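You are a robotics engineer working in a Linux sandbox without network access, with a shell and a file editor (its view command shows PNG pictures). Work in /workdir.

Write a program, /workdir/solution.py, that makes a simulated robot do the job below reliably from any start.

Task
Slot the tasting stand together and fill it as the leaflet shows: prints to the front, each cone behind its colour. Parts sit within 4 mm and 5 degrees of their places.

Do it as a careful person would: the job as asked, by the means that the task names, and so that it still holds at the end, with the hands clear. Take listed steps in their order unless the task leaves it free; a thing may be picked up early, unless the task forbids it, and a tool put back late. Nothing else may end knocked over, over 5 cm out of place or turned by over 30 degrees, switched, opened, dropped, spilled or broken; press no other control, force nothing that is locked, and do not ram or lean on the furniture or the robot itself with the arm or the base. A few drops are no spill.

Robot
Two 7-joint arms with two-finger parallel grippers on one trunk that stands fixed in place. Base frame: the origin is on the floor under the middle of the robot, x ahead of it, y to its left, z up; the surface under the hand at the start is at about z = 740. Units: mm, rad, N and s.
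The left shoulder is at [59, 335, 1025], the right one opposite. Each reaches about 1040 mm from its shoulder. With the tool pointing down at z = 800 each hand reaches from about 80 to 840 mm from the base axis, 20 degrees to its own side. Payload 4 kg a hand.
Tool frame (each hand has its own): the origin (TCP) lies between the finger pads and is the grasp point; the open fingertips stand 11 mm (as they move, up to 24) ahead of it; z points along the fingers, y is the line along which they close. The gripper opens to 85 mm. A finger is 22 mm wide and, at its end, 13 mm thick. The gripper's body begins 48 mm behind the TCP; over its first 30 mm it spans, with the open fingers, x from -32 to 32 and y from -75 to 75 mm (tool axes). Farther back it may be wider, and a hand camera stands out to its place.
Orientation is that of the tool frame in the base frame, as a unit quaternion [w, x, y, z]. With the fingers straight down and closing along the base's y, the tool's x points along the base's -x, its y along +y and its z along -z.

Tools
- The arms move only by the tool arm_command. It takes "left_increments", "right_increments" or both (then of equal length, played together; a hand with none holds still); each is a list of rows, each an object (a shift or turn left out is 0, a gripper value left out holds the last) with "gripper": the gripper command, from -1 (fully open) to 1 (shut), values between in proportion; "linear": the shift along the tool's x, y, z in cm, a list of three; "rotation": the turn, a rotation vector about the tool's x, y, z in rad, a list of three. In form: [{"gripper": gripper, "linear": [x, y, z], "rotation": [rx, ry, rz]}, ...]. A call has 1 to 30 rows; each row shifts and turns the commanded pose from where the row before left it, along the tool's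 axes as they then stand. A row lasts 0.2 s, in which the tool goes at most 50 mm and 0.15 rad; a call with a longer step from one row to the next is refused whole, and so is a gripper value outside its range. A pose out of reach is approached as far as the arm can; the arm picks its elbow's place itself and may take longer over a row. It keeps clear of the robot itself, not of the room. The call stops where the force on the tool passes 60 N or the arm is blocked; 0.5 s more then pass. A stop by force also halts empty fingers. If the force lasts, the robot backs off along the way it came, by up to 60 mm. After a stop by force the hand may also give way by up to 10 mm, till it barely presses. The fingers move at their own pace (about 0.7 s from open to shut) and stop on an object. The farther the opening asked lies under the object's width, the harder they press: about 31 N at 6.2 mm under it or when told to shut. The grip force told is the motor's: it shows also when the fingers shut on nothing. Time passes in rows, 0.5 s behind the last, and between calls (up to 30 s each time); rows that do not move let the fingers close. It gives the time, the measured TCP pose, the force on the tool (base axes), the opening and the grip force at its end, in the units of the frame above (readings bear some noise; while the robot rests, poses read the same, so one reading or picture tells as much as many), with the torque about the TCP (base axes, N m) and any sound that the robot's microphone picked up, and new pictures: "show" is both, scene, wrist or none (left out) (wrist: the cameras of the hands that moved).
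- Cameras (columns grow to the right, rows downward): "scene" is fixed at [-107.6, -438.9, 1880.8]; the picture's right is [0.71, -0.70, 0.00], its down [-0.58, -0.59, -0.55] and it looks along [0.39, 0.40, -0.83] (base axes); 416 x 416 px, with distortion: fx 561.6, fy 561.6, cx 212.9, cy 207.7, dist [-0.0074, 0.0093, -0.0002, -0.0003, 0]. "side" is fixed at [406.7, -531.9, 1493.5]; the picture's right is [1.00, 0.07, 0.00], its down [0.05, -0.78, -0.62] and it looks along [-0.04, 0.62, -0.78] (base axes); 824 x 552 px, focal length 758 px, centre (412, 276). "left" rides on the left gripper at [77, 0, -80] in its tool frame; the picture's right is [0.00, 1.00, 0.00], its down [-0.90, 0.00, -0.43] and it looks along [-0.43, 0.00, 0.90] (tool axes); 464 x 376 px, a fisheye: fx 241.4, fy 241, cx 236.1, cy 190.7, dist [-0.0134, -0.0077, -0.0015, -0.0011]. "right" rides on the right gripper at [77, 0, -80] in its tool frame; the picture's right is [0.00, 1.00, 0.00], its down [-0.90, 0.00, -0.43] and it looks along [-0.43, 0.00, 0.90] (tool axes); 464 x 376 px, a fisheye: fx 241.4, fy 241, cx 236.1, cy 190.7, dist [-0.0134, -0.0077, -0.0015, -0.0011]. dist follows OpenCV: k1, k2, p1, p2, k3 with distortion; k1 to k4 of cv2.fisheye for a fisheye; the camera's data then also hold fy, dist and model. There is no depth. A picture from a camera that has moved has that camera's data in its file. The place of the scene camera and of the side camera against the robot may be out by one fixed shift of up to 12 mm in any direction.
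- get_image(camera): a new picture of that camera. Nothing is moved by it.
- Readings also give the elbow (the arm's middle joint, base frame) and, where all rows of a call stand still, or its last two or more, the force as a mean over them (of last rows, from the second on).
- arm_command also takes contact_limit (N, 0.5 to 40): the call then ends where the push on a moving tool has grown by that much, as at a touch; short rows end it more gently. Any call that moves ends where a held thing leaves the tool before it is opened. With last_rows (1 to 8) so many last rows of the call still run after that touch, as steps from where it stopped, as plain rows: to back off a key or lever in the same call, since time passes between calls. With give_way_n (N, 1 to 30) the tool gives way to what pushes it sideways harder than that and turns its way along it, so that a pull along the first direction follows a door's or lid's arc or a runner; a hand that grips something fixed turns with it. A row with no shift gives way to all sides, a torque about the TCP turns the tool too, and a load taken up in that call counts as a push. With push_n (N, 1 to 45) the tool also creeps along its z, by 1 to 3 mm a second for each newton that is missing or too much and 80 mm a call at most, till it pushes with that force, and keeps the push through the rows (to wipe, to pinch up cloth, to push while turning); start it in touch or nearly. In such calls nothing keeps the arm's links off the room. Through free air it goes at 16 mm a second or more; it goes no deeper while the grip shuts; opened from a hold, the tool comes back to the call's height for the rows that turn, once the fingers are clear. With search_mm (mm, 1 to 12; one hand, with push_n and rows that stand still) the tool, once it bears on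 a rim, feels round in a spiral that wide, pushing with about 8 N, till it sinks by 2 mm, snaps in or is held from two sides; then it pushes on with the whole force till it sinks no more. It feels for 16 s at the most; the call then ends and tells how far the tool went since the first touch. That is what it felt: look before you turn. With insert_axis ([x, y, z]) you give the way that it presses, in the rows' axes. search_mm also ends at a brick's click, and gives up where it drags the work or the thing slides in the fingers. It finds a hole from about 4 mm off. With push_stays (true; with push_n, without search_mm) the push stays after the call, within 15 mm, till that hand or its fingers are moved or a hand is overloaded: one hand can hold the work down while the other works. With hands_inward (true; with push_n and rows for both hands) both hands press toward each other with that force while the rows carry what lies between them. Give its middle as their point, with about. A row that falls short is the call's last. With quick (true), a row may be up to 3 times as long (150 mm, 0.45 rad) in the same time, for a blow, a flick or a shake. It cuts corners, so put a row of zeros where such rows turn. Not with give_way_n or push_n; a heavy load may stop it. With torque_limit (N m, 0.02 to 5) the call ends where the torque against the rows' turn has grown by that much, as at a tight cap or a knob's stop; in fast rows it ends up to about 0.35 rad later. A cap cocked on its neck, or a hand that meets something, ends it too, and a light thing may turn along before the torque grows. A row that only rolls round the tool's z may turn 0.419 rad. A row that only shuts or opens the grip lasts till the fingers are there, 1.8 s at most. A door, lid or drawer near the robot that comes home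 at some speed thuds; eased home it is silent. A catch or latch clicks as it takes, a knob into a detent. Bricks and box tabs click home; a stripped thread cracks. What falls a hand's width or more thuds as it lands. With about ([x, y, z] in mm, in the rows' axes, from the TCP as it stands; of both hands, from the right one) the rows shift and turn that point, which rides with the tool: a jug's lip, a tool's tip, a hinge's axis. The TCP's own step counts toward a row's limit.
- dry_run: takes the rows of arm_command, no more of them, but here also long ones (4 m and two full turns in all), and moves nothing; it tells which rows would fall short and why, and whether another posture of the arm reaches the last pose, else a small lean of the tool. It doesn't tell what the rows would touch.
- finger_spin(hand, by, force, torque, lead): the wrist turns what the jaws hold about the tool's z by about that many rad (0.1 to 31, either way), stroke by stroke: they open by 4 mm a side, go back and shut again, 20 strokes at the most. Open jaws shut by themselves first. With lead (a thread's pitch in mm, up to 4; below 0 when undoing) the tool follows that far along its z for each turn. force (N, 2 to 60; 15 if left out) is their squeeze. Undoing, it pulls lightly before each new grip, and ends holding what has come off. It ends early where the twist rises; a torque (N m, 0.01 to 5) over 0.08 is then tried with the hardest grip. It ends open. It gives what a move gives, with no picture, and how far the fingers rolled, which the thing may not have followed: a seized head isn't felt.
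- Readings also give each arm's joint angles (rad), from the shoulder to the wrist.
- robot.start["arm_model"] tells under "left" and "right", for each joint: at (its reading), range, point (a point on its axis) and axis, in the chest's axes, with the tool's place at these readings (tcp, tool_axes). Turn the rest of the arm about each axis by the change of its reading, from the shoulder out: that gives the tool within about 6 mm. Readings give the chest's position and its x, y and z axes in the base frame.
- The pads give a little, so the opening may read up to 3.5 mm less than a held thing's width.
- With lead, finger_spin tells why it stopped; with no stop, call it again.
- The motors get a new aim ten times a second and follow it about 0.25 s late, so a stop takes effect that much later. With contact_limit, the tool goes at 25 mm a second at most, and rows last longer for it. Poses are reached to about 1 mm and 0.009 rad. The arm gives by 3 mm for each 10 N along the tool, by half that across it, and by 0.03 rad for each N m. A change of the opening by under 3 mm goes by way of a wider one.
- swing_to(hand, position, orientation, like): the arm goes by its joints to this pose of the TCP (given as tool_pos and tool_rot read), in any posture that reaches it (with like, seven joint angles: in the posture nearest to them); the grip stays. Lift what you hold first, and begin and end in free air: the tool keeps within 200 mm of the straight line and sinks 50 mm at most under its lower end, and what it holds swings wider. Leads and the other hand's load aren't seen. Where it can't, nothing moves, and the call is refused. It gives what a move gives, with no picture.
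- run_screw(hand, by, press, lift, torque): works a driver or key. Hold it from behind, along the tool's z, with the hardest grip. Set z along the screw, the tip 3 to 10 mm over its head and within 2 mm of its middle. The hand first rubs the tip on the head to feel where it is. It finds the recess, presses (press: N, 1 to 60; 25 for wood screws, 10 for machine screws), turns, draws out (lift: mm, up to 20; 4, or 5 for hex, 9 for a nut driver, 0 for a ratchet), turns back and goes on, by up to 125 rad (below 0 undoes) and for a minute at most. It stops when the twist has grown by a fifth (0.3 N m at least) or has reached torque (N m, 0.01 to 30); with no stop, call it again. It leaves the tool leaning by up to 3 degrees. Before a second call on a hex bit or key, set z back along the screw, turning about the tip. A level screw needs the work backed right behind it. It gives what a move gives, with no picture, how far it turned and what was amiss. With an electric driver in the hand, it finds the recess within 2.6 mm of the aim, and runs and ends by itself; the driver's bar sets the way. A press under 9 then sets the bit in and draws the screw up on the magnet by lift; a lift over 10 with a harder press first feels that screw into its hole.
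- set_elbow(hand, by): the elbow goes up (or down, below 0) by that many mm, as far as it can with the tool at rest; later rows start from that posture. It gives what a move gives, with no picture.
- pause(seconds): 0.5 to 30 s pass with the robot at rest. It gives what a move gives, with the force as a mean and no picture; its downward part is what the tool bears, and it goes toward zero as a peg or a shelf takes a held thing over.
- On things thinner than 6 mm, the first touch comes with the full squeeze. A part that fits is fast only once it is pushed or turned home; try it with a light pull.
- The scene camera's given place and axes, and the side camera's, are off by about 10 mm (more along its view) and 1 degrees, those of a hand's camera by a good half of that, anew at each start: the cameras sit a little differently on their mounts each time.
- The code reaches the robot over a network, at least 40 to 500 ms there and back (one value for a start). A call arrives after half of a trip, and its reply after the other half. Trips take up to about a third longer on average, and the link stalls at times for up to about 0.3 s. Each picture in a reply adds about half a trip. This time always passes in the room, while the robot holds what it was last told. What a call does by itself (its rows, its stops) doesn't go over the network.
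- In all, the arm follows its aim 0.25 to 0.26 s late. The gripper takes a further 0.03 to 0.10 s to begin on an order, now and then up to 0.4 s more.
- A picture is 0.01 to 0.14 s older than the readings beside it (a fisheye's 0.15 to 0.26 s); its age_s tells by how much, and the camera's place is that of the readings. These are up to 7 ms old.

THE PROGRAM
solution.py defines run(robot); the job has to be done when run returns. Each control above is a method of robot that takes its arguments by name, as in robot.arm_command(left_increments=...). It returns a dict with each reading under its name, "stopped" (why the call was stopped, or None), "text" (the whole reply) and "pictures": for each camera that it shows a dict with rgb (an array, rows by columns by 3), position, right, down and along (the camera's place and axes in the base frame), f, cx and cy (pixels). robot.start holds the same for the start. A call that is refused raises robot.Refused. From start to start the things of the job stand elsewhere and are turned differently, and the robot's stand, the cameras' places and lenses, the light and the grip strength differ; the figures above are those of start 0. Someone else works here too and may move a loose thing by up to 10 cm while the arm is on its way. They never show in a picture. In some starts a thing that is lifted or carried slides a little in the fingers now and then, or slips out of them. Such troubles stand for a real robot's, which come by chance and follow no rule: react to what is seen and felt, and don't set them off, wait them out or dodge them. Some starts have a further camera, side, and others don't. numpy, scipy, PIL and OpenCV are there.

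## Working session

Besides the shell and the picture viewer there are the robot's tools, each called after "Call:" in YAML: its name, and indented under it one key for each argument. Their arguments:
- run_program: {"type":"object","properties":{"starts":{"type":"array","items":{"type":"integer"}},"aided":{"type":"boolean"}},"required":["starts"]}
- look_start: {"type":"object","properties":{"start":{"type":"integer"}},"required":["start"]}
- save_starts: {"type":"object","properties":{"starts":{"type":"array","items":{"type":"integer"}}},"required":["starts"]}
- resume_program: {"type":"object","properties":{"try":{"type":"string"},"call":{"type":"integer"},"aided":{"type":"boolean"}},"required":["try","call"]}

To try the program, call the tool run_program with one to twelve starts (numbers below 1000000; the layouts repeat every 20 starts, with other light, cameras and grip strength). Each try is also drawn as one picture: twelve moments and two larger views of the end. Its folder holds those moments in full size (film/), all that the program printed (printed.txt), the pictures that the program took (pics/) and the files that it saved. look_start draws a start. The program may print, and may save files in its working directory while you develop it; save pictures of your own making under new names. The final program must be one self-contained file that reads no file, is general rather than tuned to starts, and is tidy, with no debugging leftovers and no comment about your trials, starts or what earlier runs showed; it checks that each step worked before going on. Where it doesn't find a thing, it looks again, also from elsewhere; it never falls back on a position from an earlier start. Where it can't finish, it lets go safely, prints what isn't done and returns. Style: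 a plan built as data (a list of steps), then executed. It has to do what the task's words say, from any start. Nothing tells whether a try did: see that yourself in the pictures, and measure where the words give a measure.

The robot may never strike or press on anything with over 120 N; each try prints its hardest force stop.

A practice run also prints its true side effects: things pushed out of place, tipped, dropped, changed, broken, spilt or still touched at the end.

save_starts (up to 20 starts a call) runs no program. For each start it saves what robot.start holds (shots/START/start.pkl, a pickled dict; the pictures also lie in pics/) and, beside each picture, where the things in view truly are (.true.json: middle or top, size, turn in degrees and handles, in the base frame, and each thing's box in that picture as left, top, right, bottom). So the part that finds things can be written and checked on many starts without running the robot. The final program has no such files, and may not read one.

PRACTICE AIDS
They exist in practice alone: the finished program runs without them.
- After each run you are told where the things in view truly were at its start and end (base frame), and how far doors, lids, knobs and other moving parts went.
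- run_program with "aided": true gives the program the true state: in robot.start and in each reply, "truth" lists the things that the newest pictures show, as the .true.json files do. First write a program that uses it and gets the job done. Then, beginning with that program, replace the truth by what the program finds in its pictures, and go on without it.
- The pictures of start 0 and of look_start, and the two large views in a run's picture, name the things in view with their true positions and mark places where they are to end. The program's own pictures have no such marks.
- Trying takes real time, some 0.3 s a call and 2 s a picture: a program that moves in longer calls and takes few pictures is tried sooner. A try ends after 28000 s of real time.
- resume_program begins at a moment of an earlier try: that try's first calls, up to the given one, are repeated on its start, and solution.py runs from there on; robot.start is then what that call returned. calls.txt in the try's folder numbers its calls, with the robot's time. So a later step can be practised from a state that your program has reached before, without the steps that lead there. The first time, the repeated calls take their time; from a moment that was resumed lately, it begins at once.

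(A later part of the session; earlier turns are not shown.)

```bash
cd /workdir/dev; ls; wc -l p*.py; cat p7_hands.py
```

```text
__pycache__
bak
build.py
cal.py
cal0.pkl
cal2.py
cal3.py
cmp.py
col_test.py
cone_test.py
ed.py
edge_test.py
ex.sh
fake.py
fk.sh
geo.py
geo2.py
geo3.py
geo4.py
hook_bare.py
hook_cfg.py
hook_drop.py
hook_move.py
hook_sign.py
hook_some.py
hook_stats.py
hunt_test.py
kin_test.py
landed.py
leaf.py
lg.sh
lib.py
mounts.py
nov_test.py
ov.py
p1_math.py
p2_shapes.py
p3_vision.py
p4_arm.py
p5_survey.py
p6_job.py
p7_hands.py
plan_test.py
pot_test.py
pot_test2.py
prof.py
rect.py
rescue2.py
rescue_test.py
resid.py
sheet.py
shots.py
shove_test.py
show.py
sm.sh
sol.py
stats_fit.py
stray2.py
stray_test.py
strays.pkl
strays2.pkl
stuck.py
sv_test.py
t1.py
t10.py
t11.py
t12.py
t13.py
t2.py
t3.py
t4.py
t5.py
t6.py
t7.py
t8.py
t9.py
tail_dev.py
why.py
why2.py
why3.py
world.py
    74 p1_math.py
   306 p2_shapes.py
   348 p3_vision.py
   395 p4_arm.py
   376 p5_survey.py
   331 p6_job.py
   450 p7_hands.py
     9 plan_test.py
    15 pot_test.py
    15 pot_test2.py
     9 prof.py
  2328 total
# ---------------------------------------------------------------- keeping track

IN_HAND = freedom(4, 0.7, 4, 1, 4, 0.7)
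CONE_IN_HAND = freedom(8, 8, 4, 4, 4, 0.01)
IN_SEAT = freedom(3, 3, 3, 3, 3, 1)
ROUND_IN_SEAT = freedom(3, 3, 3, 3, 3, 0.01)
AS_SEEN = freedom(0.2, 0.2, 0.2, 0.05, 0.05, 0.05)


def track_stand(cell, views):
    """Follow the plinth, and with it all that stands on it."""
    plinth = cell.things["plinth"]
    before = plinth.pose
    if not borne_out(cell, plinth, views, freedom(3, 3, 0.01, 0.001, 0.001, 1), least=0.4):
        raise Moved("plinth")
    for name in cell.placed:
        cell.things[name].pose = plinth.pose @ inverse(before) @ cell.things[name].pose


def track_load(cell, arm, views):
    """Follow the held part, which may have slid or turned between the pads; a wide swing has to show clearly.

    The small pot, which is felt into its pocket anyway, keeps its grip where it is too dim to make out.
    """
    part, pads = arm.load, arm.tool @ shift(z=12)
    slides, rolls, pitches, play = (0, 6, 12, 18, 24, -8), (0,), (0, -7, 7), IN_HAND
    if part.shape is POT:
        slides, pitches = (0, 10), (0,)
    elif arm.kind.is_round:
        slides, rolls, play = (0, 10), (0, -8, 8), CONE_IN_HAND
    elif np.abs(arm.grip[:3, 1]).max() < 0.99:
        slides, rolls, play = (0, 10), ROLLS, ANY_WAY
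    elif abs(arm.grip[1, 1]) < 0.99:
        play = ANY_WAY

    def shows(swings, least):
        guesses = [shift(z=-slide) @ pads @ turn(x=roll, y=pitch) @ inverse(pads) @ part.pose
                   for slide, roll, pitch in swings]
        return borne_out(cell, part, views, play, guesses, least)

    if shows(product(slides, rolls, pitches), 0.47) or shows(product([0], [0], range(-90, 91, 6)), 0.62):
        arm.grip = inverse(part.pose) @ arm.tool
    elif part.shape is not POT:
        raise Trouble("can't make out the %s in the hand" % part.name)


def post_watcher(cell, arm, target):
    """Bring the other hand to where its camera looks at the held part along the closing line."""
    watcher, part = cell.other(arm), arm.load
    middle = carry(part.pose, (0, 0, 0))
    screens = Boxes.join([cell.screens(part), arm.boxes()])
    marks = carry(part.pose, part.shape.edges(carry(inverse(part.pose), watcher.tool[:3, 3]))[0])[::3]
    ranked = []
    for yaw in range(0, 360, 15):
        for lean in (10, 25, 40):
            for distance in (230, 280, 340):
                tool = cell.aim(watcher, middle, distance, yaw, lean)
                eye = carry(tool, MOUNT[:3, 3])
                if 330 < watcher.stretch(tool) < 700 and tool[2, 3] > TABLE + 90:
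                    way, swing = gap(watcher.tool, tool)
                    ranked.append((distance / 250 - 2.5 * min(abs(unit(middle - eye) @ part.pose[:3, 1]), 0.75)
                                   + way / 1500 + swing / 600 + 3 * screens.hide(eye, marks).mean(), tool))
    ranked.sort(key=lambda pair: pair[0])
    cell.open_safely(watcher, FULL_OPENING)
    hand = gripper_boxes(FULL_OPENING)
    sweep = Boxes.join(hand.at(shift(z=z) @ target @ arm.grip) for z in (0, 60))
    tools = [tool for _, tool in ranked if hand.at(tool).clearance(sweep) > 20]
    return [watcher] if cell.go_to_any(watcher, tools, (watcher,)) else []


# ---------------------------------------------------------------- picking up and putting down

FEELERS = ((0, 0), (0, 0), (0, 1), (0, -1), (1, 0), (-1, 0), (0.9, 0.9), (-0.9, -0.9), (0.9, -0.9), (-0.9, 0.9))


def approach(cell, step, choice):
    """Come down on the part, looking at it first from over the tall things and then from close by."""
    arm, part = choice.arm, cell.things[step.part]
    hold = part.pose @ choice.grip
    highs = [rise for rise in np.arange(TALL_THINGS + 40 - hold[2, 3], choice.standoff + 20, -20)
             if arm.stretch(shift(z=rise) @ hold) < LONGEST_REACH - 5]
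    for rise in highs[:1] + [choice.standoff]:
        goal = shift(z=rise) @ part.pose @ choice.grip
        if highs and rise == choice.standoff:
            cell.settle(arm, goal, 3.0)
        else:
            cell.travel(arm, goal)
        views, expected = [cell.look(arm)], part.pose
        guesses = [shift(*offset) @ expected for offset in disc(9, 0, 6)]
        if not borne_out(cell, part, views, step.kind.play, guesses, 0.45) or gap(expected, part.pose)[0] > 20:
            part.pose = expected
            raise Moved(part.name)
    for name in set(RACK_BOARDS) - cell.placed - {part.name} if part.name in RACK_BOARDS else ():
        borne_out(cell, cell.things[name], views, IN_RACK)


def pick_up(cell, step, choice):
    arm, kind, part = choice.arm, step.kind, cell.things[step.part]
    part.pose = part.pose @ choice.take
    cell.open_safely(arm, kind.gape)
    approach(cell, step, choice)
    hold = part.pose @ choice.grip
    hand, obstacles = gripper_boxes(kind.gape), cell.obstacles(part)
    over = shift(z=choice.standoff - 19) @ hold
    room, wide = evasion(over, hand, obstacles, 8.0)
    if room < 0:
        raise Trouble("the hand has no room beside the " + part.name)
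    aside = evasion(hold, hand, obstacles, finger_play(kind))[1]
    cell.settle(arm, shift(z=19) @ over @ shift(y=wide), 2.0)
    cell.settle(arm, over @ shift(y=wide), 1.5)
    cell.settle(arm, over @ shift(y=aside), 0.6)
    if cell.nudge(arm, (0, 0, hold[2, 3] - arm.tool[2, 3]), 3.0, contact_limit=5):
        if arm.tool[2, 3] - hold[2, 3] > 0.3 * kind.bites[0]:
            raise Blocked("the fingers met something beside the " + part.name)
        hold[2, 3] = arm.tool[2, 3] + 1.5
    rows = rows_through(arm.tool, between(arm.tool, frame(hold[:3, 3], arm.tool[:3, :3]), step=1.0))
    rows[0]["gripper"] = gripper_value(kind.width + 3)
    close_on(cell, arm, kind, part, rows)
    lift_off(cell, arm, kind.lift)


def close_on(cell, arm, kind, part, rows):
    """Play the last rows of the way to a part, shut the fingers and see that they hold it."""
    cell.command(arm, rows + [{}, {"gripper": 1}, {}, {}])
    if not kind.width - 4.5 < arm.opening < kind.width + 2.5:
        cell.set_opening(arm, kind.gape)
        raise Moved(part.name)
    cell.homes.setdefault(part.name, part.pose)
    arm.load, arm.kind, arm.grip, arm.source = part, kind, inverse(part.pose) @ arm.tool, part.pose
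    if abs(arm.grip[1, 1]) > 0.99:
        arm.grip[1, 3] = 0.0


def lift_off(cell, arm, rise):
    if cell.nudge(arm, (0, 0, rise), 4.0, contact_limit=12):
        name = arm.load.name
        put_back(cell, arm)
        raise Trouble("the %s doesn't come free" % name)


def swing_up(cell, catch, part):
    """With a finger under its edge, raise the board about its far edge till it lies along the pads.

    The hand keeps pushing it a little, so that it stays on the finger, and only shuts once it is halfway in line.
    """
    arm, corners, inward = catch.arm, part.shape.boxes.corners.reshape(-1, 3), catch.grip[:3, 2]
    lever = catch.grip[:3, 3] - corners[np.argmax(corners @ inward)]
    swing = rotation_vector(catch.entry @ inverse(catch.grip))
    lead = (catch.grip - catch.entry)[:3, 3] + 14 * inward
    ways = [rotation_matrix(share * swing) @ lever - lever + min(2 * share, 1) * lead
            for share in np.linspace(0.05, 1, 20)]
    rows = rows_through(arm.tool, [shift(*part.pose[:3, :3] @ way) @ arm.tool for way in ways])
    for row, share in zip(rows[2::3], (0.8, 0.6, 0.0)):
        row["gripper"] = gripper_value(share * catch.kind.gape)
    cell.command(arm, rows, contact_limit=25)
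    part.pose = arm.tool @ inverse(catch.grip)


def seize(cell, catch, part):
    """From the standoff, go in along the fingers and close them on the part."""
    arm, hold = catch.arm, part.pose @ catch.entry
    cell.settle(arm, hold @ shift(z=-0.6 * STANDOFF), 0.6)
    way = (hold - arm.tool)[:3, 3]
    if cell.nudge(arm, way, 3.0, contact_limit=5):
        missing = np.linalg.norm((hold - arm.tool)[:3, 3])
        cell.nudge(arm, -unit(way) * (STANDOFF if missing > 5 else 2.5), contact_limit=10)
        if missing > 5:
            raise Blocked("the fingers met something beside the " + part.name)
    if catch.entry is catch.grip:
        close_on(cell, arm, catch.kind, part, [{"gripper": gripper_value(catch.kind.width + 3)}])
    else:
        swing_up(cell, catch, part)
        close_on(cell, arm, catch.kind, part, [])


def hand_over(cell, giving, taking):
    """Pass the held part to the other hand in the air."""
    giver, taker, part = giving.arm, taking.arm, giving.arm.load
    cell.park(taker)
    cell.set_opening(taker, taking.kind.gape)
    if not cell.go_to_any(giver, [pose @ giving.grip for pose in meetings(cell, giving, taking)], (giver,)):
        raise Trouble("the hands can't meet")
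    for _ in range(3):
        goal = part.pose @ taking.grip @ shift(z=-STANDOFF)
        if not cell.try_travel(taker, goal):
            raise Trouble("the hands can't meet")
        track_load(cell, giver, [cell.look(giver), cell.look(taker)])
        distance, angle = gap(goal, part.pose @ taking.grip @ shift(z=-STANDOFF))
        dbg('   meet', round(distance, 1), round(angle, 1))
        if distance < 10 and angle < 5:
            break
    if gripper_boxes(taking.kind.gape).at(part.pose @ taking.grip).clearance(giver.boxes()) < 1:
        raise Trouble("the %s has slid too far" % part.name)
    seize(cell, taking, part)
    giver.load, taker.source = None, cell.homes[part.name]
    cell.set_opening(giver, giving.kind.gape)
    cell.nudge(giver, -STANDOFF * giver.tool[:3, 2], contact_limit=8)


def rescue(cell, step, views):
    """Take up a part that lies in any way, so that a hand holds it fit for its seat; returns the seat."""
    part = cell.things[step.part]
    chain, seat = plan_rescue(cell, step)
    dbg('   rescue', chain[0].arm.name, [(c.kind.width, carry(c.grip, (0, 0, finger_reach(c.kind.width))).round(), c.grip[:3, 2]) for c in chain])
    catch = chain[0]
    part.pose = part.pose @ catch.take
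    cell.open_safely(catch.arm, catch.kind.gape)
    cell.travel(catch.arm, part.pose @ catch.entry @ shift(z=-STANDOFF))
    close = [cell.look(catch.arm)]
    if not (borne_out(cell, part, views + close, ANY_WAY) and borne_out(cell, part, close, AS_SEEN, least=0.3)):
        raise Moved(part.name)
    seize(cell, catch, part)
    lift_off(cell, catch.arm, 70)
    for giving, taking in zip(chain, chain[1:]):
        hand_over(cell, giving, taking)
    return seat


def seat_pose(cell, step, seat, views):
    """Where the part is to go: what hangs on the side boards goes by how they lean."""
    plinth = cell.things["plinth"]
    if step.kind not in (RAIL_KIND, SHELF_KIND, SIGN_KIND):
        return plinth.pose @ seat
    leans = []
    for side in (thing for thing in cell.things.values() if thing.shape is SIDE):
        borne_out(cell, side, views, freedom(0.5, 0.3, 0.5, 2, 0.2, 0.3), reaches=(5, 3, 2))
        x = carry(inverse(plinth.pose) @ side.pose, (0, 0, SHOULDER))[0]
        leans.append(x - math.copysign(SLOT_X, x))
    dbg('   leans', np.round(leans, 2))
    return plinth.pose @ shift(x=np.mean(leans)) @ seat


def line_up(cell, step, seat, lookers, feeler):
    """Hold the part just over its seat, correcting by what the cameras see; returns where the seat is."""
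    arm = cell.holder()
    for _ in range(4):
        views = [cell.look(looker) for looker in lookers]
        track_stand(cell, views)
        track_load(cell, arm, views)
        target = seat_pose(cell, step, seat, views) @ shift(*feeler)
        hover = shift(z=step.kind.depth + 3.5) @ target
        distance, angle = gap(arm.load.pose, hover)
        dbg('   off', to_twist(inverse(hover) @ arm.load.pose) * [1, 1, 1, 57.3, 57.3, 57.3])
        if angle > 15:
            cell.travel(arm, shift(z=HOVER) @ hover @ arm.grip)
        else:
            cell.settle(arm, hover @ arm.grip, 0.3 if distance < 6 else 1.0, inverse(arm.grip)[:3, 3])
        if distance < 3 and angle < 1.0:
            break
    return target


def lower(cell, step, arm, target):
    """Let the part down and tell whether it got to its seat; if not, lift it off again."""
    kind, part = step.kind, arm.load
    if not kind.press:
        early = release_height(target @ arm.grip, kind, cell.obstacles(part))
        dbg('   early', early)
        cell.settle(arm, shift(z=early + 12) @ target @ arm.grip, 0.5, inverse(arm.grip)[:3, 3])
        cell.nudge(arm, (0, 0, -11), 2.0, contact_limit=4)
        return True
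    cell.nudge(arm, (0, 0, target[2, 3] - part.pose[2, 3] - 4), 1.5, contact_limit=kind.press)
    if kind.is_round and part.pose[2, 3] - target[2, 3] > kind.depth / 2:
        cell.command(arm, [{}] * 3, push_n=8, search_mm=4, insert_axis=(-arm.tool[2, :3]).tolist())
    short = part.pose[2, 3] - target[2, 3]
    dbg('   short', round(short, 1), (inverse(target) @ part.pose)[:2, 3])
    if short < min(kind.depth / 2, 8):
        if short > 2.5:
            cell.nudge(arm, (0, 0, -short - 4), 1.5, contact_limit=1.5 * kind.press)
        return True
    cell.nudge(arm, (0, 0, kind.depth + 4 - short), 3.0)
    return False


def let_go(cell, arm):
    arm.load, kind = None, arm.kind
    cell.command(arm, [{"gripper": gripper_value(kind.width + 3.5)}, {}, {"gripper": gripper_value(kind.gape)}, {}])
    cell.nudge(arm, (0, 0, kind.top - kind.height + kind.bites[0] + 15), 5.0, contact_limit=10)


def sits_right(cell, step, views):
    """Whether the views show the part in its seat."""
    part = cell.things[step.part]
    track_stand(cell, views)
    target = part.pose = cell.things["plinth"].pose @ step.seat
    guesses = [shift(z=z) @ target @ turn(y=pitch) for z in (6, 12, 20) for pitch in (0, -4, 4)]
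    seen = borne_out(cell, part, views, ROUND_IN_SEAT if step.kind.is_round else IN_SEAT, guesses, 0.45)
    face_front(cell, part, views)
    middle = shift(z=step.kind.top / 2)
    distance, angle = gap(target @ middle, part.pose @ middle)
    dbg('   SEATED', part.name, seen, to_twist(inverse(target @ middle) @ part.pose @ middle) * [1, 1, 1, 57.3, 57.3, 57.3])
    return seen and distance < (5 if step.kind.is_round else 3.2) and angle < 4


def put_down(cell, step, seat):
    arm = cell.holder()
    target = cell.things["plinth"].pose @ seat
    cell.travel(arm, shift(z=step.kind.depth + HOVER) @ target @ arm.grip)
    lookers = [arm] + post_watcher(cell, arm, target)
    if not any(lower(cell, step, arm, line_up(cell, step, seat, lookers, feeler)) for feeler in FEELERS):
        raise Trouble("the %s doesn't go in" % step.part)
    let_go(cell, arm)
    if not sits_right(cell, step, [cell.look(looker) for looker in lookers]):
        raise Trouble("the %s doesn't sit right" % step.part)


def bare_spots(cell, arm):
    """Poses of the hand, leaning as it does now, with its load just over the bare table; the roomiest first."""
    things = Boxes.join(thing.boxes() for thing in cell.things_but([arm.load.name]))
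    hand, load = cell.hand_boxes(arm), arm.load.shape.boxes.at(inverse(arm.grip))
    leaning = frame(rotation=arm.tool[:3, :3])
    height = TABLE + 20 - hand.at(leaning).corners[..., 2].min()
    poses = [shift(x, y, height) @ turn(z=yaw) @ leaning
             for x, y, yaw in product(range(260, 561, 50), range(-300, 301, 50), range(0, 360, 45))]
    return sorted((pose for pose in poses if load.at(pose).corners[..., 0].min() > NEAR_EDGE),
                  key=lambda pose: -hand.at(pose).clearance(things, 80))


def put_back(cell, arm):
    """Set the held part down where it came from, or else on the bare table."""
    over = shift(z=arm.kind.lift + SLIDE) @ arm.source @ arm.grip
    if np.linalg.norm((over - arm.tool)[:2, 3]) > 5:
        spots = bare_spots(cell, arm)
        if any(cell.park(mover) and cell.try_travel(arm, over) for mover in (cell.other(arm), arm)):
            cell.settle(arm, over, 0.5)
        else:
            cell.go_to_any(arm, spots, ())
    cell.nudge(arm, (0, 0, TABLE - arm.load.boxes().corners[..., 2].min()), 2.0, contact_limit=5)
    let_go(cell, arm)


# ---------------------------------------------------------------- the job

ATTEMPTS = 9


def draw_back(cell):
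    """Raise the empty hands that are down among the things."""
    for arm in cell.arms:
        if not arm.load and arm.tool[2, 3] < TALL_THINGS + 40:
            cell.nudge(arm, (0, 0, 45), contact_limit=15)


def recover(cell, step, troubles, seat):
    """Take the hands back, give up a grip that has failed twice and look for what has moved."""
    last = troubles[-1]
    if cell.holder() and (seat is None or len(troubles) % 2 == 0):
        put_back(cell, cell.holder())
    draw_back(cell)
    if isinstance(last, Moved) and last.name not in cell.homes:
        if last.name == step.part and sum(str(trouble) == str(last) for trouble in troubles) > 1:
            cell.homes[step.part] = cell.things[step.part].pose
        else:
            find_again(cell, last.name)


def take(cell, step, usual):
    """Get the part into a hand that can set it down; returns its seat, or None if it sits there already.

    An upright part is taken by one of its usual holds, if that is allowed and there is room.
    """
    part, views = cell.things[step.part], []
    if step.part in cell.homes:
        seat = cell.things["plinth"].pose @ step.seat
        views = find_stray(cell, part, seat)
        found = part.pose
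        if np.linalg.norm((found - seat)[:2, 3]) < 8 and sits_right(cell, step, views):
            return None
        part.pose = found
    upright = part.pose[2, 2] > math.cos(math.radians(5))
    choice = usual and upright and (choose(cell, step) or change_hands(cell, step))
    if not choice:
        return rescue(cell, step, views or find_stray(cell, part, part.pose))
    dbg('   choice', choice.arm.name, round(choice.cost, 1), choice.grip[:3, 2], choice.standoff)
    pick_up(cell, step, choice)
    return choice.seat


def change_hands(cell, step):
    """Take the part to a halt on its way; returns how to go on from there, or None."""
    for halt in (Step(step.part, step.kind, seat) for seat in step.halts):
        choice = choose(cell, halt)
        if choice:
            pick_up(cell, halt, choice)
            put_down(cell, halt, choice.seat)
            return choose(cell, step)
    return None


def perform(cell, step):
    """Do one step, looking and trying again where something goes wrong."""
    troubles, seat = [], None
    cell.placed.discard(step.part)
    while len(troubles) < ATTEMPTS:
        try:
            if troubles:
                recover(cell, step, troubles, seat)
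            if not cell.holder():
                seat = None
                seat = take(cell, step, usual=len(troubles) % 4 != 3)
            if cell.holder():
                put_down(cell, step, seat)
            cell.placed.add(step.part)
            return
        except Trouble as trouble:
            dbg('TROUBLE', repr(trouble))
            troubles.append(trouble)
    raise troubles[-1]


def inspect(cell, plan):
    """Look over the finished stand, and put right what has shifted if nothing rests on it."""
    views = look_around(cell, cell.things["cone shelf"])
    for step in plan:
        part = cell.things[step.part]
        in_sight = sum(len(visible_edges(view, part, cell.screens(part))[0]) for view in views) > 50
        if in_sight and not sits_right(cell, step, views):
            cell.placed.discard(step.part)
            if step.kind in (SIGN_KIND, CONE_KIND, POT_KIND):
                perform(cell, step)
            elif sits_right(cell, step, views + look_around(cell, part, 120)):
                cell.placed.add(step.part)


def withdraw(cell):
    """Set down what is still held and take both hands clear."""
    for arm in cell.arms * 2:
        try:
            if arm.load:
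                put_back(cell, arm)
            cell.park(arm)
        except Trouble:
            draw_back(cell)


def run(robot):
    cell, plan = Cell(robot), []
    try:
        plan = make_plan(cell, survey(cell))
        for step in plan:
            dbg('STEP', step.part)
            perform(cell, step)
        dbg('STEP inspect')
        inspect(cell, plan)
    except Exception as trouble:
        dbg(_tb.format_exc())
        print("Stopped: %s." % trouble)
    withdraw(cell)
    left = [step.part for step in plan if step.part not in cell.placed] if plan else ["all parts"]
    print("Not in place: %s." % ", ".join(left) if left else "The stand is built and filled.")
```

```bash
cd /workdir/dev; cat p4_arm.py; cat p6_job.py
```

```text
# ---------------------------------------------------------------- the arms

FULL_OPENING = 85.0
LONGEST_REACH = 722.0
ROW_TURN = 0.14
SLIDE = 18.0
HOVER = SLIDE + 8
LOW_THINGS, TALL_THINGS, CEILING = TABLE + 55, TABLE + 140, TABLE + 420
ROBOT = Boxes.of([(-90, 70, -70, 70, TABLE, 1900)] + [(0, 120, y - 60, y + 60, TABLE, 940) for y in (-330, 330)])
TABLE_TOP = Boxes.of([(-200, 1200, -1200, 1200, TABLE - 100, TABLE)])


class Trouble(Exception):
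    """A step didn't work out."""


class Blocked(Trouble):
    """A hand met something on its way."""


class Moved(Trouble):
    """A thing isn't where it was last seen."""

    def __init__(self, name):
        super().__init__("the %s isn't where it was" % name)
        self.name = name


def airspace_floor(height):
    """All the room over the table up to a height."""
    return Boxes.of([(150, 1200, -1200, 1200, TABLE, height)])


def pointing(position, yaw, lean=0.0):
    """A tool pose with the fingers down, leaning by lean towards the heading yaw."""
    return shift(*position) @ turn(z=yaw) @ turn(y=180 - lean)


def finger_reach(opening):
    """How far the fingertips stand ahead of the TCP."""
    return math.sqrt(57.1 ** 2 - (opening / 2 - 4.9) ** 2) - 32.8


def gripper_value(opening):
    return float(np.clip(1 - 2 * opening / FULL_OPENING, -1, 1))


def gripper_boxes(opening):
    half, tip = opening / 2, finger_reach(opening)
    spans = [(-32, 32, -60, 60, -78, -48), (-40, 40, -46, 46, -170, -78), (-58, -28, -22, 22, -127, -82),
             (38, 88, -48, 48, -185, -128), (84, 100, -22, 22, -125, -86)]
    for side in (-1, 1):
        spans += [(-11, 11, side * half, side * (half + 13), tip - 28, tip),
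                  (-14, 14, side * half, side * (half + 32), tip - 58, tip - 28),
                  (-19, 19, side * 8, side * (half + 14), -48, tip - 50),
                  (-18, 18, side * 56, side * 78, -97, -35)]
    return Boxes.join([Boxes.of(spans), Boxes.of([(-17, 17, -17, 17, -36, -2)]).at(MOUNT)])


def between(start, end, yaw=None, step=30.0):
    """Poses along a straight line, turning by yaw about the vertical and by the rest as the tool leans."""
    if yaw is None:
        yaw = swing_angle(start, end)
    rest = rotation_vector(inverse(start) @ turn(z=-yaw) @ end)
    line = end[:3, 3] - start[:3, 3]
    count = max(1, math.ceil(np.linalg.norm(line) / step),
                math.ceil((abs(math.radians(yaw)) + np.linalg.norm(rest)) / ROW_TURN))
    return [frame(start[:3, 3] + share * line, (turn(z=share * yaw) @ start)[:3, :3] @ rotation_matrix(share * rest))
            for share in np.arange(1, count + 1) / count]


def swing_angle(start, end):
    return wrap(math.degrees(math.atan2(end[1, 1], end[0, 1]) - math.atan2(start[1, 1], start[0, 1])))


def rows_through(start, poses):
    rows = []
    for pose in poses:
        twist = to_twist(inverse(start) @ pose)
        rows.append({"linear": (twist[:3] / 10).tolist(), "rotation": twist[3:].tolist()})
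        start = pose
    return rows


class Arm:
    """One arm: its kinematics, its latest readings and what it holds."""

    def __init__(self, name, start):
        model = start["arm_model"][name]
        chest = frame(start["chest position"], np.array(start["chest axes"]).T)
        self.name, self.side = name, 1 if name == "left" else -1
        self.axes = unit(model["axis"]) @ chest[:3, :3].T
        self.points = carry(chest, model["point"])
        self.rest, self.limits = np.array(model["at"]), np.array(model["range"])
        self.rest_tool = chest @ frame(model["tcp"], np.array(model["tool_axes"]).T)
        self.wrist = carry(inverse(self.rest_tool), self.points[5])
        self.camera = Camera()
        self.bias = np.zeros(3)
        self.load = self.kind = self.grip = self.source = None
        self.read(start)
        self.mount_readings = []

    def read(self, reply):
        w, x, y, z = reply[self.name + "_tool_rot"]
        self.reading = np.array(reply[self.name + "_tool_pos"], float)
        self.tool = frame(self.reading + self.bias, Rotation.from_quat([x, y, z, w]).as_matrix())
        self.joints = np.array(reply[self.name + "_joint angles"], float)
        self.opening = float(reply[self.name + "_grip_width"])
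        self.force = np.array(reply[self.name + "_force"], float)
        if self.load:
            self.load.pose = self.tool @ inverse(self.grip)

    def chain(self, joints):
        """The tool's pose, and a point and the axis of each joint."""
        rotation, origin = np.eye(3), np.zeros(3)
        points, axes = np.empty((7, 3)), np.empty((7, 3))
        for index, (point, axis, angle) in enumerate(zip(self.points, self.axes, joints - self.rest)):
            points[index], axes[index] = rotation @ point + origin, rotation @ axis
            rotation = rotation @ rotation_matrix(axis * angle)
            origin = points[index] - rotation @ point
        return frame(origin, rotation) @ self.rest_tool, points, axes

    def follow(self, joints, goal, rounds=3, fixed=None):
        """The joints after the least motion that brings the tool to the goal, or None."""
        for _ in range(rounds + 1):
            tool, points, axes = self.chain(joints)
            error = np.concatenate([(goal[:3, 3] - tool[:3, 3]) / 300,
                                    cv2.Rodrigues(goal[:3, :3] @ tool[:3, :3].T)[0][:, 0]])
            if np.linalg.norm(error) < 0.004:
                return joints
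            jacobian = np.vstack([np.cross(axes, tool[:3, 3] - points).T / 300, axes.T])
            if fixed is not None:
                jacobian[:, fixed] = 0
            step = jacobian.T @ np.linalg.solve(jacobian @ jacobian.T + 1e-4 * np.eye(6), error)
            joints = joints + step / max(1.0, np.abs(step).max() / 0.5)
        return None

    def stretch(self, tool):
        """The distance from the shoulder to the wrist."""
        return float(np.linalg.norm(carry(tool, self.wrist) - self.points[1]))

    def to_limits(self, joints):
        return float(min((joints - self.limits[:, 0]).min(), (self.limits[:, 1] - joints).min()))

    def posture(self, tool):
        """The joints for a tool pose with the elbow straight up, or None."""
        if not 270 < self.stretch(tool) < LONGEST_REACH:
            return None
        towards = carry(tool, self.wrist) - self.points[1]
        joints = np.array([math.atan2(towards[1], towards[0]) * self.axes[0, 2], 0.6, 0, 1.3, 0, 1.2, 0])
        joints[6] = math.radians(swing_angle(self.chain(joints)[0], tool)) * np.sign(self.chain(joints)[2][6, 2])
        joints = self.follow(joints, tool, 25, fixed=2)
        if joints is None:
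            return None
        joints = np.radians(wrap(np.degrees(joints)))
        return joints if self.to_limits(joints) > 0.12 else None

    def links(self, joints):
        tool, points, _ = self.chain(joints)
        return Boxes.join([Boxes.around(points[1], points[3], 50), Boxes.around(points[3], points[5], 48),
                           Boxes.around(points[5], carry(tool, (0, 0, -200)), 44)])

    def boxes(self):
        return Boxes.join([self.links(self.joints), gripper_boxes(self.opening).at(self.tool)])


class Cell:
    """The robot and what it knows of the things around it."""

    def __init__(self, robot):
        self.robot = robot
        self.arms = [Arm(name, robot.start) for name in ("left", "right")]
        self.things = {}
        self.placed = set()
        self.homes = {}  # where the parts waited that have left their places
        self.random = np.random.default_rng(0)
        self.calibrated = False

    def other(self, arm):
        return self.arms[arm is self.arms[0]]

    def holder(self):
        return next((arm for arm in self.arms if arm.load), None)

    def learn(self, found):
        """Take in things that were found, or their new places."""
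        for thing in found:
            self.things.setdefault(thing.name, thing).pose = thing.pose

    def things_but(self, names):
        return [thing for name, thing in self.things.items() if name not in names]

    def obstacles(self, *ignored):
        return Boxes.join([ROBOT, TABLE_TOP]
                          + [thing.boxes() for thing in self.things.values() if thing not in ignored])

    def screens(self, *ignored):
        """What may stand in the way of a camera."""
        return Boxes.join(thing.boxes() for thing in self.things.values()
                          if thing not in ignored and thing.name not in ("leaflet", "unseen things"))

    def call(self, control, **arguments):
        """Use one of the robot's controls, take in its readings and see that what was held still is."""
        try:
            reply = getattr(self.robot, control)(**arguments)
        except self.robot.Refused as refusal:
            raise Trouble("a move was refused (%s)" % refusal) from refusal
        for arm in self.arms:
            arm.read(reply)
        self.check_loads()
        return reply

    def check_loads(self):
        for arm in self.arms:
            if arm.load and arm.opening < 0.4 * arm.kind.width:
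                part, arm.load = arm.load, None
                part.pose = shift(z=TABLE - part.boxes().corners[..., 2].min()) @ part.pose
                raise Trouble("the %s slipped out of the hand" % part.name)

    def look(self, arm):
        """A picture from the hand at rest; the camera's place also tells the small error of the tool's reading."""
        reply = self.call("arm_command", **{arm.name + "_increments": [{}] * 2}, show="wrist")
        picture = reply["pictures"][arm.name]
        if not self.calibrated:
            arm.mount_readings.append(arm.tool[:3, :3].T @ (picture["position"] - arm.reading))
            arm.camera.mount[:3, 3] = np.mean(arm.mount_readings[-4:], axis=0)
        view = View(arm.camera, picture)
        arm.bias = view.tool[:3, 3] - arm.reading
        arm.read(reply)
        if arm.camera.white is None:
            arm.camera.white = view.table_colour()
        view.robot = Boxes.join([gripper_boxes(arm.opening).at(arm.tool), self.other(arm).boxes()])
        return view

    # ---- moves

    def command(self, arm, rows, **options):
        """Play the rows; returns why they were stopped, or None."""
        for first in range(0, len(rows), 30):
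            reply = self.call("arm_command", **{arm.name + "_increments": rows[first:first + 30]}, **options)
            if reply["stopped"]:
                return reply["stopped"]
        return None

    def straight(self, arm, goal, step=30.0, **options):
        return self.command(arm, rows_through(arm.tool, between(arm.tool, goal, step=step)) + [{}, {}], **options)

    def nudge(self, arm, offset, step=5.0, **options):
        """Shift the commanded pose by an offset in base axes."""
        count = max(1, math.ceil(np.linalg.norm(offset) / step))
        row = {"linear": (arm.tool[:3, :3].T @ np.asarray(offset, float) / count / 10).tolist()}
        return self.command(arm, [row] * count + [{}, {}], **options)

    def settle(self, arm, goal, tolerance, point=(0, 0, 0)):
        """Go to a nearby pose, then take out the error left at a point of the tool by small shifts alone."""
        distance, angle = gap(arm.tool, goal)
        stopped = (distance > 3 or angle > 0.5) and self.straight(arm, goal, 8.0, contact_limit=6)
        for _ in range(4):
            if stopped or np.linalg.norm(arm.force) > 8:
                raise Blocked("the %s hand met something" % arm.name)
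            error = carry(goal, point) - carry(arm.tool, point)
            if np.linalg.norm(error[:2]) < tolerance and abs(error[2]) < 3 * tolerance:
                return
            stopped = self.nudge(arm, error, contact_limit=6)

    def set_opening(self, arm, opening):
        self.command(arm, [{"gripper": gripper_value(opening)}, {}])

    def open_safely(self, arm, opening):
        """Set the opening, first taking the hand away if the fingers would have no room."""
        if abs(arm.opening - opening) > 2:
            around = Boxes.join([self.obstacles(), self.other(arm).boxes()])
            if gripper_boxes(opening).at(arm.tool).clearance(around) < 4:
                self.park(arm)
            self.set_opening(arm, opening)

    # ---- routes

    def margins(self, arm, joints, tool, hand, obstacles, rival):
        """How far the hand keeps from the obstacles, the forearm from the things, and both from the other arm."""
        moved, links = hand.at(tool), arm.links(joints)
        return np.array([moved.clearance(obstacles, 10), links[1:].clearance(obstacles[len(ROBOT.centres):], 10),
                         Boxes.join([moved, links]).clearance(rival, 15)])

    def trace(self, arm, joints, poses, scene, least):
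        """The joints at the end of the poses, or None if a limit or an obstacle is in the way."""
        track, spare = [], min(0.03, arm.to_limits(joints) - 0.02)
        for pose in poses:
            joints = arm.follow(joints, pose, 5) if arm.stretch(pose) < LONGEST_REACH + 6 else None
            if joints is None or arm.to_limits(joints) < spare:
                return None
            track.append(joints)
        if all(np.all(self.margins(arm, angles, pose, *scene) >= least) for pose, angles in zip(poses, track)):
            return joints
        return None

    def route(self, arm, goal, floor):
        """The poses of a way up, across over the floor height and down to the goal, or None."""
        start, hand = arm.tool, self.hand_boxes(arm)
        obstacles = self.obstacles(arm.load)
        scene = hand, obstacles, self.other(arm).boxes()
        beneath = Boxes.join([obstacles, airspace_floor(floor)])
        rises = sorted(((up, down) for up in range(0, 271, 30) for down in range(0, 271, 30)), key=sum)
        least = self.margins(arm, arm.joints, start, *scene) - 2
        least[0] = min(least[0], hand.at(goal).clearance(obstacles) - 2)
        yaw, heads = swing_angle(start, goal), {}
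        for up, down in rises:
            first, last = shift(z=up) @ start, shift(z=down) @ goal
            if (arm.stretch(last) > LONGEST_REACH or last[2, 3] > max(CEILING, goal[2, 3])
                    or first[2, 3] > max(CEILING, start[2, 3])
                    or min(hand.at(pose).clearance(beneath) for pose in (first, last)) < 10):
                continue
            if up not in heads:
                head = between(start, first) if up else []
                heads[up] = head, self.trace(arm, arm.joints, head, scene, least)
            head, raised = heads[up]
            if raised is None:
                continue
            for turning in (yaw, yaw - math.copysign(360, yaw)):
                across = between(first, last, turning)
                if any(hand.at(pose).clearance(beneath) < 10 for pose in across[::-3]):
                    break
                arrived = self.trace(arm, raised, across, scene, (8, *least[1:]))
                tail = between(last, goal) if down else []
                if arrived is not None and self.trace(arm, arrived, tail, scene, least) is not None:
< truncated lines 326-427 >
... np.ndarray    # in the plinth's frame
    halts: tuple = ()   # seats where it may change hands if no single hand can do the step


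ALONG_X, ALONG_Z = turn(z=90), turn(x=90)
SIDE_CLAMPS = ([(shift(x, 0, z), THICK) for x, z in ((0, 88), (30, 83), (58, 45), (25, 8))]
               + [(shift(z=z) @ ALONG_X, width) for z, width in ((7, 80), (95, 24), (99, 24), (103, 24))]
               + [(shift(57, 0, 53) @ ALONG_Z, 74.5)])
RAIL_CLAMPS = ([(shift(x, 0, 30 if abs(x) > 100 else 40), THICK) for x in (0, -45, 45, -90, 90, -123, 123)]
               + [(shift(x, 0, 25) @ ALONG_Z, 50) for x in (0, -50, 50, -90, 90, -122, 122, -131, 131)])
SIGN_CLAMPS = [(shift(side * x, 0, z), THICK) for side in (-1, 1)
               for x, z in ((15, 122), (45, 122), (65, 120), (85, 116), (122, 90), (122, 60), (122, 34), (122, 14),
                            (15, 10), (55, 10), (92, 10))]
SHELF_CLAMPS = ([(shift(x, 0, 3), 52) for x in (0, 25, 53, 80, 120)]
                + [(shift(104, y, 3) @ ALONG_Z, THICK) for y in (-18, 18)])
CONE_CLAMPS = [(shift(z=CONE_HEIGHT - 4), 2 * CONE_RADIUS), (shift(z=55), 31)]
POT_CLAMPS = [(shift(z=z), 2 * POT_RADIUS) for z in (33, 7)]

SIDE_KIND = Kind(THICK, 14, SHOULDER, (25, 11), 99, 32, TAB, 8, (0, 180), IN_RACK, SIDE_CLAMPS)
RAIL_KIND = Kind(THICK, 24, 38, (17, 12), 50, 46, 2 * NOTCH, 8, (0,), IN_RACK, RAIL_CLAMPS)
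SIGN_KIND = Kind(THICK, 24, 110, (15,), 134, 46, 2 * NOTCH, 8, (0,), IN_RACK, SIGN_CLAMPS)
SHELF_KIND = Kind(52, 62, 3, (15, 10), THICK, 25, 9, 6, (0, 180), ON_TABLE, SHELF_CLAMPS)
CONE_KIND = Kind(2 * CONE_RADIUS, 56, CONE_HEIGHT, (26, 21, 16, 11), CONE_HEIGHT, 85, CONE_SUNK, 0, ANY_TURN, UPRIGHT,
                 CONE_CLAMPS)
POT_KIND = Kind(2 * POT_RADIUS, 40, 31, (12, 7), 58, 30, POCKET_DEPTH, 5, ANY_TURN, UPRIGHT, POT_CLAMPS)

SIDE_FOOT = PLINTH_TOP - TAB
HUNG = SIDE_FOOT + SHOULDER - 2 * NOTCH
SHELF_FOOT = SIDE_FOOT + SHOULDER


def make_plan(cell, colours):
    """The leaflet's steps. Cones go into every other hole first, which leaves the fingers the most room."""
    plinth, rack = cell.things["plinth"], cell.things["rack"]
    near, far = sorted((shift(x, SLOT_Y, SIDE_FOOT) @ turn(z=90) for x in (-SLOT_X, SLOT_X)),
                       key=lambda seat: gap(plinth.pose @ seat, rack.pose)[0])
    return [
        Step("front side board", SIDE_KIND, far, (near,)),
        Step("rear side board", SIDE_KIND, near),
        Step("label rail", RAIL_KIND, shift(0, SLOT_Y - NOTCH_Y, HUNG)),
        Step("cone shelf", SHELF_KIND, shift(0, SLOT_Y, SHELF_FOOT)),
        Step("sign board", SIGN_KIND, shift(0, SLOT_Y + NOTCH_Y, HUNG)),
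        *[Step(colours[hole] + " cone", CONE_KIND, shift(HOLES[hole], SLOT_Y, SHELF_FOOT + THICK - CONE_SUNK))
          for hole in (0, 2, 1, 3)],
        Step("toothpick pot", POT_KIND, shift(*POCKET, PLINTH_TOP - POCKET_DEPTH)),
    ]


# ---------------------------------------------------------------- choosing a hand and a hold


@dataclass
class Choice:
    cost: float
    arm: Arm
    grip: np.ndarray    # the tool in the part's frame
    standoff: float     # how far over its hold the hand stops to look
    take: np.ndarray    # the turn of the part's frame for picking it up
    seat: np.ndarray    # the part's place in the plinth's frame


def holds(kind):
    """The ways to hold a part, the best first: (cost, the tool in its frame, the standoff)."""
    flips = (0,) if 180 in kind.symmetry else (0, 180)
    return sorted(((abs(lean) / 12 + (kind.bites[0] - bite) / 4,
                    pointing((0, 0, kind.height), flip, lean) @ shift(z=bite - finger_reach(kind.width)),
                    kind.top - kind.height + bite + 22)
                   for lean in LEANS for flip in flips for bite in kind.bites), key=lambda hold: hold[0])


def finger_play(kind):
    return (kind.gape - kind.width) / 2 - 1.8


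def evasion(tool, hand, obstacles, play):
    """The shift along the closing line, within the play, that keeps the hand clearest: (clearance, shift)."""
    best = (-np.inf, 0.0)
    for y in sorted(set(np.linspace(-play, play, 5)), key=abs):
        clearance = hand.at(tool @ shift(y=y)).clearance(obstacles, 5.0)
        if clearance > best[0] + 0.1:
            best = (clearance, y)
        if clearance >= 5.0 or clearance < -2 * play:
            break
    return best


def release_height(tool, kind, obstacles):
    """How far over its seat a part that just rests there is let go, so that the fingers stay clear."""
    hand, height = gripper_boxes(kind.gape), 0.0
    while not kind.press and height < LONGEST_DROP:
        missing = 2.0 - hand.at(shift(z=height) @ tool).clearance(obstacles, 5.0)
        if missing <= 0:
            break
        height += max(missing, 1.0)
    return min(height, LONGEST_DROP)


def strain(arm, tool, kind, rise, obstacles, play=0.0):
    """How awkward it is to come down on a pose from so far above; infinite if it can't be done.

    Where the fingers have play, they may as a last resort edge a loose neighbour aside by as much.
    """
    top = shift(z=rise) @ tool
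    if arm.stretch(top) > LONGEST_REACH:
        return np.inf
    hand = gripper_boxes(kind.gape)
    clearance = np.inf
    for height in (0, rise / 3, 2 * rise / 3, rise):
        clearance = min(clearance, evasion(shift(z=height) @ tool, hand, obstacles, play)[0])
        if clearance < 0.5 - min(2 * play, 4.5):
            return np.inf
    postures = [arm.posture(pose) for pose in (tool, top)]
    if any(joints is None for joints in postures) or arm.links(postures[0])[1:].clearance(obstacles) < 15:
        return np.inf
    return (max(arm.stretch(top) - 650, 0) / 25 + max(380 - arm.stretch(tool), 0) / 25
            + (5 - clearance) / 2 + 30 * (clearance < 0.5)
            + 4 * max(abs(postures[0][6]) - 2.2, 0) + max(-arm.side * tool[1, 3] - 100, 0) / 60)


def easiest(options):
    """The least of (cost, angle) pairs, stopping at the first that costs next to nothing."""
    best = (np.inf, 0)
    for option in options:
        best = min(best, option)
        if best[0] < 0.05:
            break
    return best


def placing(cell, step, arm, grip, obstacles):
    """The easiest turn in which to set the part in its seat with this grip: (strain, angle)."""
    def option(angle):
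        tool = cell.things["plinth"].pose @ step.seat @ turn(z=angle) @ grip
        early = release_height(tool, step.kind, obstacles)
        rise = step.kind.depth + HOVER - early
        return strain(arm, shift(z=early) @ tool, step.kind, rise, obstacles) + (early / 10) ** 2, angle

    return easiest(map(option, step.kind.symmetry))


def choose(cell, step):
    """The easiest way for one hand to take the upright part to its seat, or None."""
    part, kind = cell.things[step.part], step.kind
    obstacles = cell.obstacles(part)
    best = None
    for own, grip, standoff in holds(kind):
        for arm in cell.arms:
            if best and best.cost <= own:
                return best
            picking, take = easiest((strain(arm, part.pose @ turn(z=angle) @ grip, kind, max(standoff, kind.lift),
                                            obstacles, finger_play(kind)), angle) for angle in kind.symmetry)
            if own + picking < (best.cost if best else np.inf):
                setting, put = placing(cell, step, arm, grip, obstacles)
                if own + picking + setting < (best.cost if best else np.inf):
                    best = Choice(own + picking + setting, arm, grip, standoff, turn(z=take), step.seat @ turn(z=put))
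    return best


# ---------------------------------------------------------------- choosing how to take up a fallen part

STANDOFF = 60.0
STEEPEST = 68.0
ROLLS = (0, -12, 12, -24, 24)


@dataclass(eq=False)
class Catch:
    arm: Arm
    kind: Kind          # with the width and the gape of this grip
    grip: np.ndarray    # the tool in the part's frame
    entry: np.ndarray   # the same while the fingers close
    take: np.ndarray    # the turn of the part's frame for it


def is_from_above(grip):
    return grip[2, 2] < -0.8


def clamp_grips(kind, bites, rolls=(0,)):
    """The ways for the pads to close on a part: (cost, the kind with that width, the tool in its frame).

    Only on a wide hold can the hand be rolled against the part.
    """
    for clamp, width in kind.clamps:
        held = replace(kind, width=width, gape=min(width + 9, FULL_OPENING))
        for lean, flip, bite, roll in product(range(0, 360, 15), (0, 180), bites, rolls if width > 45 else (0,)):
            depth = bite + width / 2 * abs(math.sin(math.radians(roll)))
            grip = clamp @ pointing((0, 0, 0), flip, lean) @ turn(x=roll) @ shift(z=depth - finger_reach(width))
            yield 8 / bite + abs(clamp[0, 3]) / 60 + abs(roll) / 6 + 3 * (not is_from_above(grip)), held, grip


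def hook_grips(kind, shape):
    """The ways to get one finger under the edge of a flat-lying board: (cost, the kind, the grip, the entry).

    The hand comes in rolled against the board, which only swings into line with the pads as it is lifted.
    """
    outline = shape.edges(2000 * shape.normal)[0]
    thin = replace(kind, clamps=[(clamp, width) for clamp, width in kind.clamps if width == THICK])
    for cost, held, grip in clamp_grips(thin, (9, 4, 1)):
        points = carry(inverse(grip), outline)
        edge = points[np.abs(points[:, 0]) < 16, 2].min()
        depth = finger_reach(THICK) - edge
        for roll in (-50, -42, -34, 34, 42, 50) if 9 < depth < 24 else ():
            gape = THICK + 10 + (depth + THICK) * abs(math.tan(math.radians(roll)))
            entry = (grip @ shift(0, math.copysign(THICK / 2, roll), edge) @ turn(x=-roll)
                     @ shift(0, -math.copysign(gape / 2 - 2.5, roll), depth - finger_reach(gape)))
            yield cost + abs(roll) / 10, replace(held, gape=gape), grip, entry


def can_come_in(kind, tool, obstacles):
    hand = gripper_boxes(kind.gape)
    return all(hand.at(tool @ shift(z=-back)).clearance(obstacles, 2.0) > 1 for back in np.linspace(0, STANDOFF, 4))


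def can_grip(kind, grip, shape):
    """Whether the open hand is clear of the part, and the pads then have enough of it between them."""
    pads = gripper_boxes(kind.width - 14).at(grip)
    return can_come_in(kind, grip, shape.boxes) and pads.clearance(shape.boxes) < -4.5


def can_reach(arm, tools, obstacles):
    postures = (arm.posture(tool) for tool in tools)
    return all(joints is not None and arm.links(joints)[1:].clearance(obstacles) > 15 for joints in postures)


def catches(cell, step):
    """The ways to close a hand on the part as it lies, the best first. Chance varies them from try to try.

    Later come those in which the fingertips may touch what the part lies on, and last the hooks.
    """
    part, offered = cell.things[step.part], set()
    surroundings = [cell.obstacles(part).at(shift(z=-slack)) for slack in (0.0, 2.5)]
    clamps = clamp_grips(step.kind, (20, 13, 9, 6, 3, 2), (0,) if step.kind.is_round else ROLLS)
    for grips in (((*clamp, clamp[2]) for clamp in clamps), hook_grips(step.kind, part.shape)):
        ranked = []
        for (cost, kind, grip, entry), take in product(grips, [turn(z=angle) for angle in step.kind.symmetry]):
            tilt = math.degrees(math.acos(np.clip(-(part.pose @ take @ entry)[2, 2], -1, 1)))
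            if tilt < STEEPEST:
                ranked.append((cost + (tilt / 28) ** 2 + cell.random.random() / 2, kind, grip, entry, take))
        for obstacles, (_, kind, grip, entry, take) in product(surroundings, sorted(ranked, key=lambda row: row[0])):
            tool = part.pose @ take @ entry
            arms = [arm for arm in cell.arms if (entry.tobytes(), arm) not in offered]
            if (arms and can_come_in(kind, tool, obstacles) and can_grip(kind, grip, part.shape)
                    and gripper_boxes(kind.width).at(tool).clearance(obstacles, 2.0) > -0.5):
                for arm in sorted(arms, key=lambda arm: -arm.side * tool[1, 3]):
                    if can_reach(arm, (tool, tool @ shift(z=-STANDOFF)), obstacles):
                        offered.add((entry.tobytes(), arm))
                        yield Catch(arm, kind, grip, entry, take)


def meetings(cell, giving, taking):
    """Poses in the air in which the part can pass from one hand to the other, each coming from its own side."""
    first, second = giving.grip[:3, 2], taking.grip[:3, 2]
    hands = [gripper_boxes(catch.kind.gape).at(catch.grip) for catch in (giving, taking)]
    if abs(first @ second) > 0.72 or hands[0].clearance(hands[1]) < 4:
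        return
    down, across, side = unit(first + second), unit(first - second), giving.arm.side
    level = frame(rotation=np.array([-side * np.cross(down, across), -side * across, -down]))
    centre = shift(*-(giving.grip + taking.grip)[:3, 3] / 2)
    obstacles = Boxes.join([ROBOT, airspace_floor(TABLE + 195), cell.things["leaflet"].boxes()])
    for yaw, x in product((0, 25, -25, 50, -50), (450, 370, 530)):
        pose = shift(x, 0, TABLE + 320) @ turn(z=yaw) @ level @ centre
        if all(hand.at(pose).clearance(obstacles) > 10
               and can_reach(catch.arm, (pose @ catch.grip @ shift(z=-back) for back in (0, STANDOFF)), obstacles)
               for catch, hand in zip((giving, taking), hands)):
            yield pose


def plan_rescue(cell, step):
    """The catches that get the part from where it lies into a hand that can set it down, and its seat."""
    part = cell.things[step.part]
    obstacles = cell.obstacles(part)
    sides = [turn(z=angle) for angle in (0, 180) if angle in step.kind.symmetry]
    grips = [(kind, side @ grip) for _, kind, grip in sorted(clamp_grips(step.kind, (13, 9)), key=lambda row: row[0])
             if can_grip(kind, grip, part.shape) for side in sides]
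    grips = [(step.kind, grip) for _, grip, _ in holds(step.kind)] + grips
    takers = {arm: [Catch(arm, kind, grip, grip, turn()) for kind, grip in grips] for arm in cell.arms}

    @cache
    def seat_for(catch):
        if is_from_above(catch.grip):
            setting, put = placing(cell, replace(step, kind=catch.kind), catch.arm, catch.grip, obstacles)
            if setting < np.inf:
                return step.seat @ turn(z=put)
        return None

    def chains(chain, passes):
        last = chain[-1]
        if seat_for(last) is not None:
            yield chain
        elif passes:
            for taking in takers[cell.other(last.arm)]:
                if (passes > 1 or is_from_above(taking.grip)) and any(True for _ in meetings(cell, last, taking)):
                    yield from chains(chain + [taking], passes - 1)

    for passes, count in ((1, 300), (2, 12)):
        for catch in islice(catches(cell, step), count):
            for chain in chains([catch], passes):
                return chain, seat_for(chain[-1])
    raise Trouble("no hand can take the %s to its place" % step.part)
```

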